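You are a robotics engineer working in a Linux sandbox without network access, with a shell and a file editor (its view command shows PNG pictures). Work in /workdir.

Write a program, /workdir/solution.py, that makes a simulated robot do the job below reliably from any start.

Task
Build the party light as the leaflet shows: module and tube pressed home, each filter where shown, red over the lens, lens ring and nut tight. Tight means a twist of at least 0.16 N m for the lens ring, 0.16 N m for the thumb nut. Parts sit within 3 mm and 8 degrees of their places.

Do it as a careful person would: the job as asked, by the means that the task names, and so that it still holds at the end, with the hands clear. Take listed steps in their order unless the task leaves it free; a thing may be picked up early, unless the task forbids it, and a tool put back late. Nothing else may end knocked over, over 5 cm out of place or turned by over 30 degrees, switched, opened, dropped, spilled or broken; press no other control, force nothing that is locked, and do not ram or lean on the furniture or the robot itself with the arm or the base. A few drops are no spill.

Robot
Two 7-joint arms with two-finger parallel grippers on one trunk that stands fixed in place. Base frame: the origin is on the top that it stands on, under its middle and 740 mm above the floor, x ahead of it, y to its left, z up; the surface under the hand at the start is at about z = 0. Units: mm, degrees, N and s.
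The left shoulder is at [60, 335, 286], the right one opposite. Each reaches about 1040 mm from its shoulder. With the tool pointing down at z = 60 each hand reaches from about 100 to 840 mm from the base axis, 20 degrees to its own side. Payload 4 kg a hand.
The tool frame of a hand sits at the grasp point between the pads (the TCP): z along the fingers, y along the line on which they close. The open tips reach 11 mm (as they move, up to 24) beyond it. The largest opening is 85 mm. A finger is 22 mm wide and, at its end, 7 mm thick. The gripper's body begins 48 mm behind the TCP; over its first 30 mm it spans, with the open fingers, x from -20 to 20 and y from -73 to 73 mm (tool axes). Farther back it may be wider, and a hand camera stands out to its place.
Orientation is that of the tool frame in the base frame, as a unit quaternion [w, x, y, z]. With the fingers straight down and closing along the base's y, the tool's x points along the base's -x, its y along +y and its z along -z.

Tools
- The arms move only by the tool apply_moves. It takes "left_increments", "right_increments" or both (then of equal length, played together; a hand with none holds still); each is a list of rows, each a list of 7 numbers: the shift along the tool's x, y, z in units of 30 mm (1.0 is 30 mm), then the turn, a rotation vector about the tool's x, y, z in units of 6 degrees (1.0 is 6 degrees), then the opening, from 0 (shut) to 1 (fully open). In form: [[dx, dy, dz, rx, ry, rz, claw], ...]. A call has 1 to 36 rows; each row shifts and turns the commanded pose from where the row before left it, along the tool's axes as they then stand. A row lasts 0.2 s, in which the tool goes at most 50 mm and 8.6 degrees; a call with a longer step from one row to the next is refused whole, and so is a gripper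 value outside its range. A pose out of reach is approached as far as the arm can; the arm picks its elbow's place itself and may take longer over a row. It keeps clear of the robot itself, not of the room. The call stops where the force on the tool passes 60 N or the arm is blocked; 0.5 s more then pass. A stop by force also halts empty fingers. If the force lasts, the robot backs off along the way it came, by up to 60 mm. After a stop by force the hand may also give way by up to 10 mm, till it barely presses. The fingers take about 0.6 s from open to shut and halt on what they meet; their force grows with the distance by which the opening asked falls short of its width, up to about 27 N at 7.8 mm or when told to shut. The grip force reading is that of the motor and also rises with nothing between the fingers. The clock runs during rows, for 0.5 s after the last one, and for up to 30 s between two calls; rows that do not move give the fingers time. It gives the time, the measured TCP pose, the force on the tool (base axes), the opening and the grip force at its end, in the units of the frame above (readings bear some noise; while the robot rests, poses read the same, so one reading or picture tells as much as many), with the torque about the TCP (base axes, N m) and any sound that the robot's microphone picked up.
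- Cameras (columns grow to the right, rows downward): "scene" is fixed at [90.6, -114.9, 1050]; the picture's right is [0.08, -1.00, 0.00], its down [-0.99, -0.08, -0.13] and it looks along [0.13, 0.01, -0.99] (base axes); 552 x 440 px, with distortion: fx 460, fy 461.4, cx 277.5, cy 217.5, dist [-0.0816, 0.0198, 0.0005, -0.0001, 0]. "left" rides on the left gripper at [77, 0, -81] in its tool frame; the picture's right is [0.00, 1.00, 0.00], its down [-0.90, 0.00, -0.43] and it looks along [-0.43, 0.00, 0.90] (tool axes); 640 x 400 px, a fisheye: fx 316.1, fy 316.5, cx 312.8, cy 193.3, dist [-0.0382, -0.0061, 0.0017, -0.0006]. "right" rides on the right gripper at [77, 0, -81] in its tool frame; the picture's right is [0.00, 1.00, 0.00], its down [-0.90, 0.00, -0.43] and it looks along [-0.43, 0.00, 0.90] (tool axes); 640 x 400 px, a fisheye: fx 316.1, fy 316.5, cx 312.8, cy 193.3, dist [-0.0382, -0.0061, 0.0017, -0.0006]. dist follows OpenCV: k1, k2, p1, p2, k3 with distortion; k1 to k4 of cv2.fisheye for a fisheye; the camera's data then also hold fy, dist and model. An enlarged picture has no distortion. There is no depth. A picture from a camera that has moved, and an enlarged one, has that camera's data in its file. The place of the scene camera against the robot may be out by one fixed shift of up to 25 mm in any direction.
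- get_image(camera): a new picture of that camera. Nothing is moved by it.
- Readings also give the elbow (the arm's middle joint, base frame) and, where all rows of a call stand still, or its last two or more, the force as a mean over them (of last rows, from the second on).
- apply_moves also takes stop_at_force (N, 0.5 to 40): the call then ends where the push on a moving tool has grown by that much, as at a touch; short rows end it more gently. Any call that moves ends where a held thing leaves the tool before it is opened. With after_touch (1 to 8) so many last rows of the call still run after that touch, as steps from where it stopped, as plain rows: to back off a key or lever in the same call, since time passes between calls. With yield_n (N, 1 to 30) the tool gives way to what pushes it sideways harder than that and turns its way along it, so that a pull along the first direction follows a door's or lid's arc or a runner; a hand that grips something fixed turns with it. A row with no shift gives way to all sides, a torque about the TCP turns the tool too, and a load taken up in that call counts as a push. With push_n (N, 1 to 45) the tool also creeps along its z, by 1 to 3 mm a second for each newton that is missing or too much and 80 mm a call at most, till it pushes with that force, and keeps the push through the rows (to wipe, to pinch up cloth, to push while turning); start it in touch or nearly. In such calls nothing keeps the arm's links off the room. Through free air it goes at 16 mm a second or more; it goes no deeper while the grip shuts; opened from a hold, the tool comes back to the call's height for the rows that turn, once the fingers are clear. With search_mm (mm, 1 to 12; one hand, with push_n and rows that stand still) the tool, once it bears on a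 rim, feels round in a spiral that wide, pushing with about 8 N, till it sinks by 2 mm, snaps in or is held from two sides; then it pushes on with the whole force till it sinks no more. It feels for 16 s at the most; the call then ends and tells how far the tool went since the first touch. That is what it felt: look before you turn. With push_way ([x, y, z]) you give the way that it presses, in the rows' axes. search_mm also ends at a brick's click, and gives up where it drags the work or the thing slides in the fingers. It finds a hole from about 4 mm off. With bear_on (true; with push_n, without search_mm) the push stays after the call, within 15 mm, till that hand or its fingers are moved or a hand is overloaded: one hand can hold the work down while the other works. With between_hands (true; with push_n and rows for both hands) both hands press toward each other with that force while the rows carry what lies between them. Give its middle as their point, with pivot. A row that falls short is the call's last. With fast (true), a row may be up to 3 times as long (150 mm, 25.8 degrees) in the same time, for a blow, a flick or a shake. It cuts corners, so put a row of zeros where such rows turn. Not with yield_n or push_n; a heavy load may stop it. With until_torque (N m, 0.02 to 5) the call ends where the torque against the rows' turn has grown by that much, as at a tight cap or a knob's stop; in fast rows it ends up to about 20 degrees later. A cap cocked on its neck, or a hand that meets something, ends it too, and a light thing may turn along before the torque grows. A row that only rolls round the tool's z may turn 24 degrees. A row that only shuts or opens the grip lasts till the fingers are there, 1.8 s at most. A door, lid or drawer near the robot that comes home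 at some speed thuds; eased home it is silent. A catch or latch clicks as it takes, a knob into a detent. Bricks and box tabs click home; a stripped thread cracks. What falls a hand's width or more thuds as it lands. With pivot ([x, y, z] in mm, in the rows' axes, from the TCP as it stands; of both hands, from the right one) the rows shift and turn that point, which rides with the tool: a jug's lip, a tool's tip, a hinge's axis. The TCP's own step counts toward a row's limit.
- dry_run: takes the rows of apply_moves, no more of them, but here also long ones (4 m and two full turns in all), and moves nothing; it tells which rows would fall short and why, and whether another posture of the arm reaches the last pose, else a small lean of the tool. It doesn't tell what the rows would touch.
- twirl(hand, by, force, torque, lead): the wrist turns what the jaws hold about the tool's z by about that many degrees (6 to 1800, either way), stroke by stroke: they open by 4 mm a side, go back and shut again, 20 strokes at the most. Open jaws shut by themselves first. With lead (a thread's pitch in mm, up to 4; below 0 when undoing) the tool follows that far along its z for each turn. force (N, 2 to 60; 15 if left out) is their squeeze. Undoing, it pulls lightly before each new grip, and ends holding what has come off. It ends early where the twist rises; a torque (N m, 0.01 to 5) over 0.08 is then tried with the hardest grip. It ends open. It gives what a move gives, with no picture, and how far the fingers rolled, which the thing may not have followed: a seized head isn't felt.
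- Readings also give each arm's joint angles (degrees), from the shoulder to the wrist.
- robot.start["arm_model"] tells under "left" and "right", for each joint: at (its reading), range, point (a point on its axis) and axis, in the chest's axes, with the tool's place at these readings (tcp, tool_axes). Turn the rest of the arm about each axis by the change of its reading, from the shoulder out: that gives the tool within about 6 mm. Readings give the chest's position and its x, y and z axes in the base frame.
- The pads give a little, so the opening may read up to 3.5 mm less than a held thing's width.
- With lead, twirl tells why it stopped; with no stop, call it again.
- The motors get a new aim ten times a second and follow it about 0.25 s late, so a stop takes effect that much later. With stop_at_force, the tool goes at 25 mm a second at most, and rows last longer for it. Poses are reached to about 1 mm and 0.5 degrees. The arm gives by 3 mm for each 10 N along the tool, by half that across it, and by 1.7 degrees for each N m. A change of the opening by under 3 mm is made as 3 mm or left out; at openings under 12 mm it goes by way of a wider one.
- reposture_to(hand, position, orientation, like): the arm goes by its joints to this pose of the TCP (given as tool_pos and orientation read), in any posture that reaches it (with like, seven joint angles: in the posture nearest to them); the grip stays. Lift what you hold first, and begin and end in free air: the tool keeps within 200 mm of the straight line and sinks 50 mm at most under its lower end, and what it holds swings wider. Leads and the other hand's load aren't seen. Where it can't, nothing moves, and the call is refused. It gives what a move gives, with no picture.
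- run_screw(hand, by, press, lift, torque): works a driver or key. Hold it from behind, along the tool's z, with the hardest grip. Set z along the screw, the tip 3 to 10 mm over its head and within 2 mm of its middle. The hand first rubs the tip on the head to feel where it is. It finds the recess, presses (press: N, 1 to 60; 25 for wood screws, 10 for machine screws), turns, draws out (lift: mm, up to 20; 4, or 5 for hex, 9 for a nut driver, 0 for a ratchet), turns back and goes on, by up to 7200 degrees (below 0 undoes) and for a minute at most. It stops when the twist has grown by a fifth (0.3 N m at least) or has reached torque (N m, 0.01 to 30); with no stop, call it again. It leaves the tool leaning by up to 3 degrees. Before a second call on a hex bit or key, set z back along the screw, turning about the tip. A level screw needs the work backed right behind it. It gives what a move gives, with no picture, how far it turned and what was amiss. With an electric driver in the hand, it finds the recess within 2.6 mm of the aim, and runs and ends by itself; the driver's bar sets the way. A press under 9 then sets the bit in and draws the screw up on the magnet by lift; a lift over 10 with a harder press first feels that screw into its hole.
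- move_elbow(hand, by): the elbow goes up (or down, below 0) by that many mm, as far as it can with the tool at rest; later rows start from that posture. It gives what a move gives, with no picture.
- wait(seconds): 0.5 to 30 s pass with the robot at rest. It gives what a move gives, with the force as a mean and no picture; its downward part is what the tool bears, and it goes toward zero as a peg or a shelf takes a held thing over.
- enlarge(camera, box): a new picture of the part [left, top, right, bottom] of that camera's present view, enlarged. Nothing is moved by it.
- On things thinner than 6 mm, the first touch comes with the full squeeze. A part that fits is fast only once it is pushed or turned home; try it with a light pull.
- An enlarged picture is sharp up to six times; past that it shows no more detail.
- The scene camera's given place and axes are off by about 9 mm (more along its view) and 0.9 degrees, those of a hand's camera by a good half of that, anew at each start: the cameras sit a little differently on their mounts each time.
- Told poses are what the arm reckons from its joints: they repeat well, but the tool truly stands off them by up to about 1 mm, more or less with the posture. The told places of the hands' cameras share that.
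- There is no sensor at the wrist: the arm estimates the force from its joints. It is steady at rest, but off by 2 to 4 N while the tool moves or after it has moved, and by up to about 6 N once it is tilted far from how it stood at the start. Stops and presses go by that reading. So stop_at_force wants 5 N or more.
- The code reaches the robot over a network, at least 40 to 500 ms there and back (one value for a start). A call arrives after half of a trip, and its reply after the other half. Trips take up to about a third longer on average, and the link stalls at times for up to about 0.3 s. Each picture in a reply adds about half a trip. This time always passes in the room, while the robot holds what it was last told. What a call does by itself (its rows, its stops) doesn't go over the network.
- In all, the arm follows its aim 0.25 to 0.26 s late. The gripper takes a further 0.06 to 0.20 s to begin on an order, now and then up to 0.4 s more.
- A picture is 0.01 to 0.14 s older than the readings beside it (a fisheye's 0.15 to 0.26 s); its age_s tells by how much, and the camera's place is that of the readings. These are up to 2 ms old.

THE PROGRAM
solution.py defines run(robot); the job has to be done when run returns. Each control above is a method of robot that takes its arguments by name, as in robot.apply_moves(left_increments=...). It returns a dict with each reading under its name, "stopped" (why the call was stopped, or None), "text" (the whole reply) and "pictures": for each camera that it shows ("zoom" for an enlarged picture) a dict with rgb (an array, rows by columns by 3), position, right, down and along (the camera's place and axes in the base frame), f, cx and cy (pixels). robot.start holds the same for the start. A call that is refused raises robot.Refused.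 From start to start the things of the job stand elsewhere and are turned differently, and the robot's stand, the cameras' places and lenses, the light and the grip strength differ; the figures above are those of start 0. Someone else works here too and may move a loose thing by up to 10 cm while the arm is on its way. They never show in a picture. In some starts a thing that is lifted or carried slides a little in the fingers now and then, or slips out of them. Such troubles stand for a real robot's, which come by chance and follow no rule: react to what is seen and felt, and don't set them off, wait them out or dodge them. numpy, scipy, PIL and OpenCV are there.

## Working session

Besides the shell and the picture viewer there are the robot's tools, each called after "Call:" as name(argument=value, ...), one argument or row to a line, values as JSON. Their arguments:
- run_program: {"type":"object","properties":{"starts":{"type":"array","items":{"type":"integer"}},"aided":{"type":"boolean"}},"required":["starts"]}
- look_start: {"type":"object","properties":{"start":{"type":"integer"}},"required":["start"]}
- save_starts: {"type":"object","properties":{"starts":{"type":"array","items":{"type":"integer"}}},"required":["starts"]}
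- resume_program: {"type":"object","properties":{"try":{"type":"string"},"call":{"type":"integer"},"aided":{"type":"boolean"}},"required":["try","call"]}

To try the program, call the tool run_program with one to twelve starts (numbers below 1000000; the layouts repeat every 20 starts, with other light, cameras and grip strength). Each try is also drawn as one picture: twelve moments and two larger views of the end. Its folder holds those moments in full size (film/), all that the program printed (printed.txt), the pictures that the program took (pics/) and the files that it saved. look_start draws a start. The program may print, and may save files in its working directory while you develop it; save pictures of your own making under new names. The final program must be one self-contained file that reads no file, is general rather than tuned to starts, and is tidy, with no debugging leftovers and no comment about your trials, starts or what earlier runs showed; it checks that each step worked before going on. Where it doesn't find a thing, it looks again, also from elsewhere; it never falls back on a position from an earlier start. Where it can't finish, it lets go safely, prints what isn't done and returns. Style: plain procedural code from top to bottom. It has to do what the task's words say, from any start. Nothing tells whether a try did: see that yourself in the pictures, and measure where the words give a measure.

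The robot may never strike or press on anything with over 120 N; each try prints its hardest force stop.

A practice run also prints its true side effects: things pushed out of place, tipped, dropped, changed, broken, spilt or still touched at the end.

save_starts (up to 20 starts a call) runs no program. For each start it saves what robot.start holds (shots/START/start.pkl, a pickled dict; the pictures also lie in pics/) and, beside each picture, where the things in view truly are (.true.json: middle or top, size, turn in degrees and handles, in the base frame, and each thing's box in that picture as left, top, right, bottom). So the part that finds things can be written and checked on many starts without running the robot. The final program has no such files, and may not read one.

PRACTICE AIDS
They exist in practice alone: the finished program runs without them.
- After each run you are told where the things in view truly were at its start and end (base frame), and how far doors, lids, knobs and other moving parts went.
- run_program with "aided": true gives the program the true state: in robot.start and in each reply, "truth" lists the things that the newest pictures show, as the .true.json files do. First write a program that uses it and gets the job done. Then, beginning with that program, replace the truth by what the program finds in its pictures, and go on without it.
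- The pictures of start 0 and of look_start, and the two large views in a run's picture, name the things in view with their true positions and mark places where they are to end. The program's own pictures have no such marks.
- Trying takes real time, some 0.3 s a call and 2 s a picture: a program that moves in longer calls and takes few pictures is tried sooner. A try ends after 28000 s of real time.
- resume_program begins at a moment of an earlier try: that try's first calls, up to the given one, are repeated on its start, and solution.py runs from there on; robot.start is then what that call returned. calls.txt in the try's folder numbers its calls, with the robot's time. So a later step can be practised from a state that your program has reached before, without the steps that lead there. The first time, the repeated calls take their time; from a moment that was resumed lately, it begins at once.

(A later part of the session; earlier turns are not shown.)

View /workdir/start0/pics/000_scene.png

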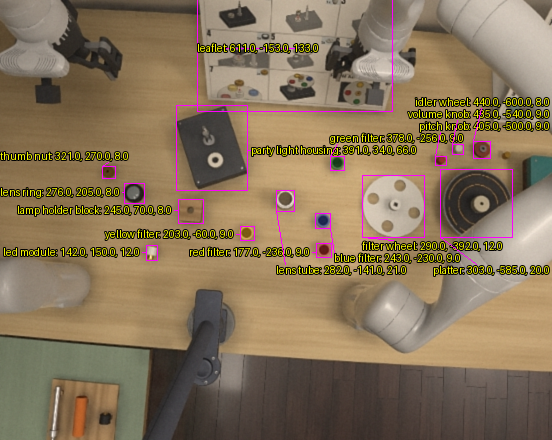

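```bash
cd /workdir; for s in 0 1 2 3 4 5 6 7 8 9 10 11; do echo "== $s"; grep -E "seat |heard|TROUBLE|check " runs/029_start$s/log.txt | cut -c1-110 | head -24; done
```

```text
== 0
 131.3 seat module
 143.7    ! ['heard: snap', 'stopped in row 17 (right hand): the force on the tool changed by as much as was a
 143.7    seat module 0 foot 42.4 [0.9, -1.3, 0.7]
 147.6 check right module 3
 147.6    check module [ 0.7 -0.2  0.2] q 0.93
 174.2 seat tube
 188.2    ! ['heard: snap']
 188.2    seat tube 0 foot 28.2 [0.5, -3.1, 13.4]
 193.0 check right tube 3
 193.0    check tube [-2.3  0.1  4.4] q 0.79
 193.0 check TROUBLE the tube is not home
 226.7    ! ['heard: pop']
 236.8 seat tube
 250.8    ! ['heard: snap']
 250.8    seat tube 0 foot 25.5 [-2.0, 2.7, 13.8]
 255.6 check left tube 3
 255.6    check tube [-0.7 -0.3  1.4] q 0.81
 301.3 seat ring
 311.0    seat ring 0 foot 77.7 [-0.5, -1.1, -0.8]
 314.9 check right ring 3
 314.9    check ring [-0.1  0.3 -1.5] q 0.92
 334.8    ! ['heard: pop']
 337.3    ! ['heard: snap']
 418.9    ! ['heard: pop']
== 1
 122.7 travel TROUBLE the left arm stopped: it found no way there; nothing moved
 124.4 travel TROUBLE the left arm stopped: it found no way there; nothing moved
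 126.0 travel TROUBLE the left arm stopped: it found no way there; nothing moved
 127.7 travel TROUBLE the left arm stopped: it found no way there; nothing moved
 165.4 seat module
 180.0    ! ['heard: snap', 'stopped in row 23 (right hand): the force on the tool changed by as much as was a
 180.0    seat module 0 foot 37.4 [0.8, -1.3, 1.6]
 184.2 check right module 3
 184.2    check module [-0.2 -0.1 -0.6] q 0.81
 214.9 seat tube
 229.8    ! ['heard: snap']
 229.8    seat tube 0 foot 25.6 [0.3, -2.2, 16.9]
 234.8 check right tube 3
 234.8    check tube [-1.7  0.4  4.3] q 0.76
 234.8 check TROUBLE the tube is not home
 253.3    ! ['heard: pop']
 257.1 seat tube
 272.0    ! ['heard: snap']
 272.0    seat tube 0 foot 26.2 [0.0, -2.0, 16.9]
 276.8 check right tube 3
 276.8    check tube [-1.8  0.   4.9] q 0.80
 276.8 check TROUBLE the tube is not home
 297.6    ! ['heard: pop']
 300.9 seat tube
== 2
 160.2 seat module
 171.9    ! ['heard: snap', 'stopped in row 18 (left hand): the force on the tool changed by as much as was as
 171.9    seat module 0 foot 42.1 [2.4, 0.1, 1.9]
 175.5 check left module 3
 175.5    check module [0.2 0.4 0.7] q 0.92
 199.8 seat tube
 212.9    ! ['heard: snap']
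 212.9    seat tube 0 foot 28.7 [-3.2, 3.1, 22.4]
 217.6 check left tube 3
 217.6    check tube [-1.4 -0.   3.7] q 0.85
 217.6 check TROUBLE the tube is not home
 232.2    ! ['heard: pop']
 235.5 seat tube
 246.3    seat tube 0 foot 45.9 [-0.4, 0.9, 1.5]
 250.9    seat tube 1 foot 46.3 [-1.6, -0.4, 0.4]
 255.9    seat tube 2 foot 46.3 [0.3, -0.4, 0.4]
 260.9    seat tube 3 foot 46.4 [1.7, 0.0, 1.4]
 265.9    seat tube 4 foot 46.2 [2.7, 2.9, -0.1]
 270.7    seat tube 5 foot 46.2 [1.0, 2.5, 1.1]
 275.6    seat tube 6 foot 47.1 [0.2, 0.5, 0.3]
 280.6    seat tube 7 foot 47.5 [0.3, -0.6, -0.1]
 285.8    seat tube 8 foot 47.0 [0.9, 0.0, -0.2]
 290.7    seat tube 9 foot 47.2 [2.2, -1.3, -0.8]
 295.6    seat tube 10 foot 47.0 [1.8, -0.3, 0.5]
== 3
 120.9 seat module
 133.0    ! ['heard: snap', 'stopped in row 19 (left hand): the force on the tool changed by as much as was as
 133.0    seat module 0 foot 40.6 [0.9, 3.2, 1.6]
 136.6 check left module 3
 136.6    check module [0.1 0.4 0.4] q 0.85
 164.0 seat tube
 175.9    ! ['heard: snap', 'stopped in row 20 (left hand): the force on the tool changed by as much as was as
 175.9    seat tube 0 foot 39.0 [0.9, 1.3, 0.9]
 179.8 check left tube 3
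 179.8    check tube [-1.2 -1.   4.4] q 0.72
 179.8 check TROUBLE the tube is not home
 209.9    ! ['heard: pop']
 222.6 seat tube
 234.6    ! ['heard: snap', 'stopped in row 19 (right hand): the force on the tool changed by as much as was a
 234.6    seat tube 0 foot 42.9 [-1.5, -2.5, 1.5]
 239.8    seat tube 1 foot 42.8 [-1.6, -2.4, 1.8]
 245.0    seat tube 2 foot 42.8 [-1.6, -4.3, 2.4]
 250.7    seat tube 3 foot 42.8 [-2.5, -5.2, -1.3]
 256.4    seat tube 4 foot 42.6 [-1.6, -3.6, -0.5]
 262.1    seat tube 5 foot 42.7 [-2.8, -1.2, -4.7]
 267.6    seat tube 6 foot 42.9 [-3.9, -2.9, -2.8]
 273.1    seat tube 7 foot 42.7 [-3.2, -3.9, -0.9]
 278.7    seat tube 8 foot 42.4 [-3.4, -4.8, -2.4]
 284.1    seat tube 9 foot 42.6 [-2.3, -3.7, -2.2]
== 4
 148.0 seat module
 159.6    ! ['heard: snap', 'stopped in row 21 (right hand): the force on the tool changed by as much as was a
 159.6    seat module 0 foot 39.1 [-0.7, -2.1, 2.1]
 163.1 check right module 3
 163.1    check module [ 0.9 -0.6 -0.3] q 0.93
 183.1 seat tube
 195.7    ! ['heard: snap']
 195.7    seat tube 0 foot 25.6 [1.0, -3.7, 14.3]
 199.8 check right tube 3
 199.8    check tube [-0.3  0.1  0.3] q 0.86
 216.2 seat ring
 224.1    seat ring 0 foot 81.1 [0.9, -0.6, 0.7]
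 228.0    ! ['heard: pop']
 228.0    seat ring 1 foot 79.1 [1.2, -1.0, 3.5]
 231.5 check right ring 3
 231.5    check ring [-0.5  0.2 -0.4] q 0.98
 442.3 tighten TROUBLE the ring does not get tight
 650.4 tighten TROUBLE the ring does not get tight
 859.0 tighten TROUBLE the ring does not get tight
1066.5 tighten TROUBLE the ring does not get tight
1276.1 tighten TROUBLE the ring does not get tight
1486.7 tighten TROUBLE the ring does not get tight
== 5
 111.9 travel TROUBLE the right arm stopped: it found no way there; nothing moved
 121.5 seat module
 133.6    seat module 0 foot 48.7 [-1.6, 3.9, 0.2]
 140.5    seat module 1 foot 39.9 [-1.1, 3.5, 0.3]
 144.4 check right module 3
 144.4    check module [-0.2 -0.2  9.5] q 0.35
 144.4 check TROUBLE the module is not at its place
 314.4 survey TROUBLE cannot find the module
 479.7 survey TROUBLE cannot find the module
 645.0 survey TROUBLE cannot find the module
 811.7 survey TROUBLE cannot find the module
== 6
 122.2 seat module
 133.5    ! ['heard: snap', 'stopped in row 17 (left hand): the force on the tool changed by as much as was as
 133.5    seat module 0 foot 42.1 [2.1, -0.1, 0.6]
 137.3 check left module 3
 137.3    check module [0.  0.4 0.2] q 0.96
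 141.0 travel TROUBLE the left arm stopped: out of reach
 143.1 travel TROUBLE the left arm stopped: out of reach
 145.4 travel TROUBLE the left arm stopped: out of reach
 147.5 travel TROUBLE the left arm stopped: out of reach
 149.4 travel TROUBLE the left arm stopped: out of reach
 151.2 travel TROUBLE the left arm stopped: out of reach
 152.0 travel TROUBLE the left arm stopped: out of reach
== 7
 122.7 seat module
 135.0    ! ['heard: snap', 'stopped in row 20 (left hand): the force on the tool changed by as much as was as
 135.0    seat module 0 foot 42.4 [-2.8, -1.6, 2.3]
 138.7 check left module 3
 138.7    check module [0.5 0.4 0.9] q 0.98
 158.5 seat tube
 171.2    ! ['heard: snap', 'stopped in row 23 (left hand): the force on the tool changed by as much as was as
 171.2    seat tube 0 foot 40.1 [0.2, -0.7, 0.0]
 174.9 check left tube 3
 174.9    check tube [-0.8  0.3  1.6] q 0.73
 193.6 seat ring
 202.3    seat ring 0 foot 77.7 [-0.9, 2.4, 2.9]
 205.9 check left ring 3
 205.9    check ring [-0.5  0.1 -0.3] q 0.94
 220.2    ! ['heard: pop']
 224.1    ! ['heard: snap']
 256.4    ! ['heard: pop']
 418.1 tighten TROUBLE the ring does not get tight
 641.8 tighten TROUBLE the ring does not get tight
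 864.8 tighten TROUBLE the ring does not get tight
1087.8 tighten TROUBLE the ring does not get tight
1310.7 tighten TROUBLE the ring does not get tight
1536.7 tighten TROUBLE the ring does not get tight
== 8
 188.2 seat module
 200.4    ! ['heard: snap', 'stopped in row 18 (right hand): the force on the tool changed by as much as was a
 200.4    seat module 0 foot 41.7 [3.7, -2.2, 2.1]
 204.2 check right module 3
 204.2    check module [ 0.3 -0.5  0.3] q 0.76
 247.7 seat tube
 261.4    ! ['heard: snap']
 261.4    seat tube 0 foot 29.8 [-1.1, 6.0, 21.9]
 266.1 check left tube 3
 266.1    check tube [-0.7  0.1  1.8] q 0.83
 311.6 seat ring
 320.7    seat ring 0 foot 79.9 [1.5, -0.3, 1.3]
 324.1 check right ring 3
 324.1    check ring [1.  0.2 0.4] q 0.77
 342.0    ! ['heard: pop']
 552.6 tighten TROUBLE the ring does not get tight
 784.4 tighten TROUBLE the ring does not get tight
1016.9 tighten TROUBLE the ring does not get tight
1248.1 tighten TROUBLE the ring does not get tight
1480.3 tighten TROUBLE the ring does not get tight
1706.6 tighten TROUBLE the ring does not get tight
== 9
 131.2 travel TROUBLE the right arm stopped: it found no way there; nothing moved
 133.1 travel TROUBLE the right arm stopped: it found no way there; nothing moved
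 157.0 park TROUBLE no place to park the right arm
 184.7 seat module
 198.2    ! ['heard: snap', 'stopped in row 19 (right hand): the force on the tool changed by as much as was a
 198.2    seat module 0 foot 41.1 [-2.3, -1.3, 0.0]
 202.3 check right module 3
 202.3    check module [-0.1 -0.2 -0.5] q 0.77
 228.7 seat tube
 242.1    ! ['heard: snap', 'stopped in row 20 (right hand): the force on the tool changed by as much as was a
 242.1    seat tube 0 foot 39.1 [-0.4, -0.2, 1.0]
 246.4 check right tube 3
 246.4    check tube [-1.   0.4  2.4] q 0.86
 273.7 seat ring
 283.9    seat ring 0 foot 77.8 [0.0, 1.3, 3.0]
 287.6 check right ring 3
 287.6    check ring [-0.4  0.3 -1.5] q 0.96
 316.4    ! ['heard: pop']
 319.1    ! ['heard: snap']
 390.8    ! ['heard: pop']
 504.1 tighten TROUBLE the ring does not get tight
 747.7 tighten TROUBLE the ring does not get tight
 995.9 tighten TROUBLE the ring does not get tight
1237.4 tighten TROUBLE the ring does not get tight
== 10
 187.2 seat module
 200.4    ! ['heard: snap', 'stopped in row 18 (right hand): the force on the tool changed by as much as was a
 200.4    seat module 0 foot 42.0 [-0.9, -1.6, 1.9]
 204.4 check right module 3
 204.4    check module [0.1 0.  1.1] q 1.00
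 239.0 seat tube
 253.6    seat tube 0 foot 31.0 [-2.1, 1.8, 16.2]
 258.3 check left tube 3
 258.3    check tube [-1.4 -0.2  4. ] q 0.79
 258.3 check TROUBLE the tube is not home
 280.3 seat tube
 294.9    ! ['heard: snap', 'stopped in row 26 (left hand): the force on the tool changed by as much as was as
 294.9    seat tube 0 foot 33.1 [-1.1, -0.6, 2.5]
 299.2 check left tube 3
 299.2    check tube [-1.   1.1  5.2] q 0.83
 299.2 check TROUBLE the tube is not home
 317.7    ! ['heard: pop']
 322.4 seat tube
 337.1    ! ['heard: snap']
 337.1    seat tube 0 foot 32.0 [-6.4, 4.8, 22.6]
 342.2 check left tube 3
 342.2    check tube [-0.1 -0.1  3.1] q 0.84
 342.2 check TROUBLE the tube is not home
 360.6    ! ['heard: pop']
== 11
 164.2 seat module
 177.2    ! ['heard: snap', 'stopped in row 20 (right hand): the force on the tool changed by as much as was a
 177.2    seat module 0 foot 42.9 [-0.9, 0.0, 2.8]
 181.2 check right module 3
 181.2    check module [0.3 0.1 1.1] q 0.96
 218.5 seat tube
 232.7    ! ['heard: snap', 'stopped in row 26 (left hand): the force on the tool changed by as much as was as
 232.7    seat tube 0 foot 28.5 [0.7, 0.3, 2.7]
 236.9 check left tube 3
 236.9    check tube [-0.6 -0.   1.2] q 0.85
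 250.1 travel TROUBLE no clear way for the right arm
 251.3 travel TROUBLE no clear way for the right arm
 281.4 seat ring
 290.7    seat ring 0 foot 81.3 [-0.3, 1.6, 1.7]
 294.9    seat ring 1 foot 81.9 [-0.4, 1.1, 2.6]
 299.3    seat ring 2 foot 78.1 [-0.9, -0.2, 1.7]
 302.9 check left ring 3
 302.9    check ring [-0.4  0.1 -1.6] q 0.94
 394.3    ! ['heard: pop']
 511.9 tighten TROUBLE the ring does not get tight
 740.5 tighten TROUBLE the ring does not get tight
 968.4 tighten TROUBLE the ring does not get tight
1196.8 tighten TROUBLE the ring does not get tight
1425.5 tighten TROUBLE the ring does not get tight
```

```bash
cd /workdir; ls runs; for r in 034 ; do cut -c1-230 runs/${r}_start7/printed.txt | tail -45; done
```

```text
002_start14
003_start7
004_start2
005_start2
006_start2
007_start7
008_start7
009_start7
010_start7
011_start7
012_start7
013_start7
014_start7
015_start7
016_start7
017_start7
018_start7
019_start7
020_start7
022_start2
022_start6
023_start2
023_start6
024_start2
024_start6
025_start1
025_start10
025_start11
025_start12
025_start16
025_start3
026_start12
027_start12
028_start2
028_start7
029_start0
029_start1
029_start10
029_start11
029_start2
029_start3
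029_start4
029_start5
029_start6
029_start7
029_start8
029_start9
030_start7
031_start7
032_start7
033_start7
034_start7
035_start7
Traceback (most recent call last):
  File "solution.py", line 1304, in run
    go(h,raised(state.aim[h],70),step=15)
    ~~^^^^^^^^^^^^^^^^^^^^^^^^^^^^^^^^^^^
  File "solution.py", line 291, in go
    return play(hand, between(state.aim[hand], goal, step), rest, **options)
  File "solution.py", line 280, in play
    reply = note(state.robot.apply_moves(**{hand + "_increments": part}, **options))
                 ~~~~~~~~~~~~~~~~~~~~~~~^^^^^^^^^^^^^^^^^^^^^^^^^^^^^^^^^^^^^^^^^^^
Refused: 1.0011765 is not a number from 0 to 1
```

```bash
cd /workdir; for s in 0 3 6 7 9 11; do echo "== $s"; grep -nE "twist|heard" runs/029_start$s/log.txt | cut -c1-100 | awk '/twist/ && $(4)+0>0.24 || /heard/' | head -14; done
```

```text
== 0
52: 143.7    ! ['heard: snap', 'stopped in row 17 (right hand): the force on the tool changed by as 
75: 188.2    ! ['heard: snap']
94: 226.7    ! ['heard: pop']
103: 250.8    ! ['heard: snap']
142: 333.0    twist 60 0.04 [-2.1, -3.0, 14.2] [356.5, 19.9, 100.5] 44.0
143: 334.8    ! ['heard: pop']
144: 334.8    twist 120 -0.14 [-2.5, -5.1, 12.3] [356.5, 19.3, 100.3] 44.0
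145: 337.3    ! ['heard: snap']
146: 343.2    twist 60 0.07 [-2.1, -2.6, 13.0] [356.2, 20.1, 99.2] 44.4
147: 344.9    twist 120 -0.01 [-0.1, -4.7, 13.0] [356.3, 19.6, 98.7] 44.0
148: 353.0    twist 60 0.04 [0.6, -3.6, 14.0] [356.3, 20.1, 99.9] 44.4
149: 354.7    twist 120 -0.02 [-1.6, -4.5, 14.2] [356.2, 19.6, 99.4] 44.4
150: 363.2    twist 60 0.05 [-2.3, -2.1, 16.2] [356.1, 20.0, 100.4] 43.6
151: 365.0    twist 120 0.06 [-3.8, -6.6, 14.5] [355.9, 20.0, 100.3] 43.6
== 3
48: 133.0    ! ['heard: snap', 'stopped in row 19 (left hand): the force on the tool changed by as m
71: 175.9    ! ['heard: snap', 'stopped in row 20 (left hand): the force on the tool changed by as m
90: 209.9    ! ['heard: pop']
99: 234.6    ! ['heard: snap', 'stopped in row 19 (right hand): the force on the tool changed by as 
123: 296.3    ! ['heard: pop']
124: 301.1    ! ['heard: snap', 'stopped in row 15 (right hand): the force on the tool changed by as
169: 361.8    ! ['heard: pop, thud']
== 6
52: 133.5    ! ['heard: snap', 'stopped in row 17 (left hand): the force on the tool changed by as m
== 7
50: 135.0    ! ['heard: snap', 'stopped in row 20 (left hand): the force on the tool changed by as m
73: 171.2    ! ['heard: snap', 'stopped in row 23 (left hand): the force on the tool changed by as m
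110: 220.2    ! ['heard: pop']
111: 220.2    twist 60 -0.03 [-1.0, 4.4, 13.8] [308.4, -128.0, 100.9] 43.9
112: 221.8    twist 120 -0.13 [1.6, 1.0, 13.7] [307.9, -128.9, 100.4] 43.9
113: 224.1    ! ['heard: snap']
114: 229.6    twist 60 -0.08 [-1.5, 4.1, 12.8] [307.4, -127.8, 101.0] 43.9
115: 231.1    twist 120 -0.07 [-0.8, 2.0, 13.7] [307.2, -128.1, 101.0] 43.9
116: 238.9    twist 60 -0.10 [-1.6, 5.8, 14.6] [307.3, -127.9, 100.7] 44.4
117: 240.5    twist 120 -0.04 [-1.2, 2.0, 14.1] [307.2, -127.9, 100.4] 44.4
118: 248.3    twist 60 -0.01 [-2.9, 3.9, 14.7] [307.2, -127.6, 101.0] 43.9
119: 249.9    twist 120 0.03 [-2.4, 1.8, 13.3] [307.2, -128.1, 101.0] 43.9
120: 256.4    ! ['heard: pop']
122: 261.3    twist 60 -0.01 [-2.7, 5.4, 16.4] [307.0, -128.1, 99.9] 43.7
== 9
73: 198.2    ! ['heard: snap', 'stopped in row 19 (right hand): the force on the tool changed by as 
96: 242.1    ! ['heard: snap', 'stopped in row 20 (right hand): the force on the tool changed by as 
133: 304.0    twist 60 0.02 [-2.9, -1.9, 19.8] [233.3, 23.1, 101.1] 44.4
134: 305.9    twist 120 0.15 [-0.9, -4.7, 19.3] [234.0, 22.7, 100.8] 44.4
135: 314.7    twist 60 0.10 [-1.1, -5.2, 20.2] [233.2, 22.9, 100.4] 44.0
136: 316.4    ! ['heard: pop']
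137: 316.4    twist 120 0.15 [-0.8, -1.6, 16.0] [233.8, 23.1, 100.2] 44.0
138: 319.1    ! ['heard: snap']
139: 325.2    twist 60 0.15 [-2.3, -5.5, 19.0] [232.9, 22.5, 101.1] 44.0
140: 326.9    twist 120 0.10 [-3.8, -4.2, 20.4] [232.9, 22.4, 100.5] 44.0
141: 335.9    twist 60 0.07 [-3.0, -1.0, 16.4] [232.9, 22.3, 100.3] 44.4
142: 337.7    twist 120 0.09 [-2.2, -4.0, 16.9] [232.9, 22.3, 100.1] 44.4
143: 346.2    twist 60 0.04 [-2.3, -3.7, 18.3] [232.9, 22.5, 100.5] 44.0
144: 347.9    twist 120 0.02 [-1.9, -5.9, 17.9] [233.2, 22.4, 100.2] 44.0
== 11
60: 177.2    ! ['heard: snap', 'stopped in row 20 (right hand): the force on the tool changed by as 
85: 232.7    ! ['heard: snap', 'stopped in row 26 (left hand): the force on the tool changed by as m
139: 322.4    twist 60 0.22 [-3.8, 3.1, 25.2] [295.0, 157.1, 100.8] 43.9
140: 324.0    twist 120 -0.08 [-0.9, 4.6, 22.9] [295.0, 157.1, 100.5] 43.9
141: 332.2    twist 60 -0.10 [-4.2, 1.5, 24.9] [295.1, 156.8, 100.8] 43.7
142: 333.9    twist 120 0.09 [-2.7, 0.7, 22.0] [294.7, 157.0, 100.7] 43.7
143: 342.4    twist 60 -0.10 [-4.1, 3.4, 24.3] [295.1, 157.0, 100.3] 44.5
144: 344.0    twist 120 0.06 [-2.3, 3.7, 22.2] [295.2, 157.1, 100.1] 44.5
145: 352.6    twist 60 0.05 [-4.2, 4.0, 24.3] [295.3, 157.2, 101.2] 43.9
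146: 354.2    twist 120 0.06 [-1.5, 4.5, 24.2] [295.2, 157.2, 101.0] 43.9
147: 362.4    twist 60 0.05 [-3.6, 5.7, 24.4] [295.3, 157.4, 100.9] 43.7
148: 364.0    twist 120 0.04 [-2.8, 3.6, 24.6] [295.3, 157.3, 100.8] 43.7
149: 372.2    twist 60 0.01 [-1.8, 3.2, 24.3] [295.3, 157.0, 100.6] 44.5
150: 373.8    twist 120 -0.01 [-2.9, 5.2, 24.4] [295.0, 157.2, 100.4] 44.5
```

```bash
cd /workdir; cut -c1-200 runs/033_start7/printed.txt | head -60; ls runs/029_start7; cat runs/033_start7/calls.txt | sed -n '135,160p' | cut -c1-150
```

```text
1490 can read
[(np.float64(-10.0), 50, array([ 317.9, -121.3,   67.5,  210. ,   50. ])), (np.float64(-10.0), -50, array([ 317.9, -121.3,   67.5,   30. ,  -50. ])), (np.float64(0.2529541378954647), 60, array([ 317.3
 282.6 there          aim [ 317.9 -121.3   67.5  210.    50. ] pos [317.6, -121.4, 67.9] F [-1.0, -0.9, 0.1] M [0.03, 0.09, 0.07] w 52.9 g 0.0 []
        tube [307.0, -128.0, 62.0] yaw -121.0 tilt 0 z [41.0, 83.0]
        ring [307.0, -128.0, 85.0] yaw 141.0 tilt 0 z [77.0, 93.0]
        module [306.0, -129.0, 55.0] yaw 54.0 tilt 0 z [41.0, 69.0]
 284.5 grip           aim [ 317.9 -121.3   67.5  210.    50. ] pos [317.6, -121.4, 68.2] F [-1.2, -1.0, 0.2] M [0.05, 0.06, 0.07] w 40.7 g 39.6 []
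        tube [306.0, -128.0, 62.0] yaw -121.0 tilt 0 z [41.0, 83.0]
        ring [306.0, -128.0, 85.0] yaw 141.0 tilt 0 z [77.0, 93.0]
        module [306.0, -129.0, 55.0] yaw 54.0 tilt 0 z [41.0, 69.0]
 285.8 down -2        aim [ 317.9 -121.3   65.5  210.    50. ] pos [317.7, -121.6, 68.1] F [-1.2, -0.3, 3.9] M [0.03, 0.12, 0.06] w 40.7 g 39.2 []
 286.8 down -4        aim [ 317.9 -121.3   63.5  210.    50. ] pos [317.8, -121.9, 68.0] F [-1.4, 0.4, 7.4] M [0.02, 0.15, 0.06] w 40.7 g 38.9 []
 287.9 down -6        aim [ 317.9 -121.3   61.5  210.    50. ] pos [318.0, -122.0, 68.0] F [-1.8, 2.0, 11.3] M [0.04, 0.19, 0.01] w 40.7 g 39.7 []
 288.9 down -8        aim [ 317.9 -121.3   59.5  210.    50. ] pos [318.0, -122.0, 67.9] F [-2.3, 2.1, 14.9] M [0.03, 0.26, 0.0] w 40.7 g 40.0 []
 290.0 down -10       aim [ 317.9 -121.3   57.5  210.    50. ] pos [318.0, -121.9, 67.5] F [-2.1, 4.7, 18.6] M [-0.1, 0.32, 0.04] w 40.7 g 40.0 ['snap']
 291.8 relax          aim [ 317.9 -121.3   67.5  210.    50. ] pos [317.5, -121.6, 66.8] F [-0.2, -2.2, -3.0] M [-0.08, 0.14, 0.03] w 40.7 g 39.4 []
        tube [306.0, -129.0, 61.0] yaw -121.0 tilt 0 z [40.0, 82.0]
        ring [306.0, -129.0, 84.0] yaw 141.0 tilt 0 z [76.0, 92.0]
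        module [306.0, -129.0, 55.0] yaw 54.0 tilt 0 z [41.0, 69.0]
 294.2 open           aim [ 317.9 -121.3   67.5  210.    50. ] pos [317.5, -121.5, 65.8] F [-1.5, -0.8, -0.1] M [-0.11, 0.12, 0.2] w 51.5 g 0.1 []
        tube [306.0, -129.0, 61.0] yaw -121.0 tilt 0 z [40.0, 82.0]
        ring [306.0, -129.0, 84.0] yaw 141.0 tilt 0 z [76.0, 92.0]
        module [306.0, -129.0, 55.0] yaw 54.0 tilt 0 z [41.0, 69.0]
calls.txt
film
film.png
fits.pkl
log.txt
pics
printed.txt
solution.py
v001.pkl
v002.pkl
v003.pkl
v004.pkl
v005.pkl
v006.pkl
v007.pkl
v008.pkl
v009.pkl
v010.pkl
v011.pkl
v012.pkl
v013.pkl
v014.pkl
v015.pkl
v016.pkl
v017.pkl
v018.pkl
v019.pkl
v020.pkl
v021.pkl
v022.pkl
v023.pkl
v024.pkl
v025.pkl
v026.pkl
v027.pkl
v028.pkl
v029.pkl
v030.pkl
v031.pkl
v032.pkl
v033.pkl
v034.pkl
v035.pkl
v036.pkl
v037.pkl
v038.pkl
v039.pkl
135 254.5 s apply_moves
136 256.4 s apply_moves
137 259.8 s apply_moves
138 260.9 s wait
139 262.0 s apply_moves
140 263.6 s apply_moves
141 264.5 s apply_moves
142 277.6 s reposture_to
143 279.1 s apply_moves
144 282.6 s apply_moves
145 282.7 s get_image
146 284.5 s apply_moves
147 284.7 s get_image
148 285.8 s apply_moves
149 286.8 s apply_moves
150 287.9 s apply_moves
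151 288.9 s apply_moves
152 290.0 s apply_moves
153 291.8 s apply_moves
154 291.9 s get_image
155 294.2 s apply_moves
156 294.3 s get_image
```

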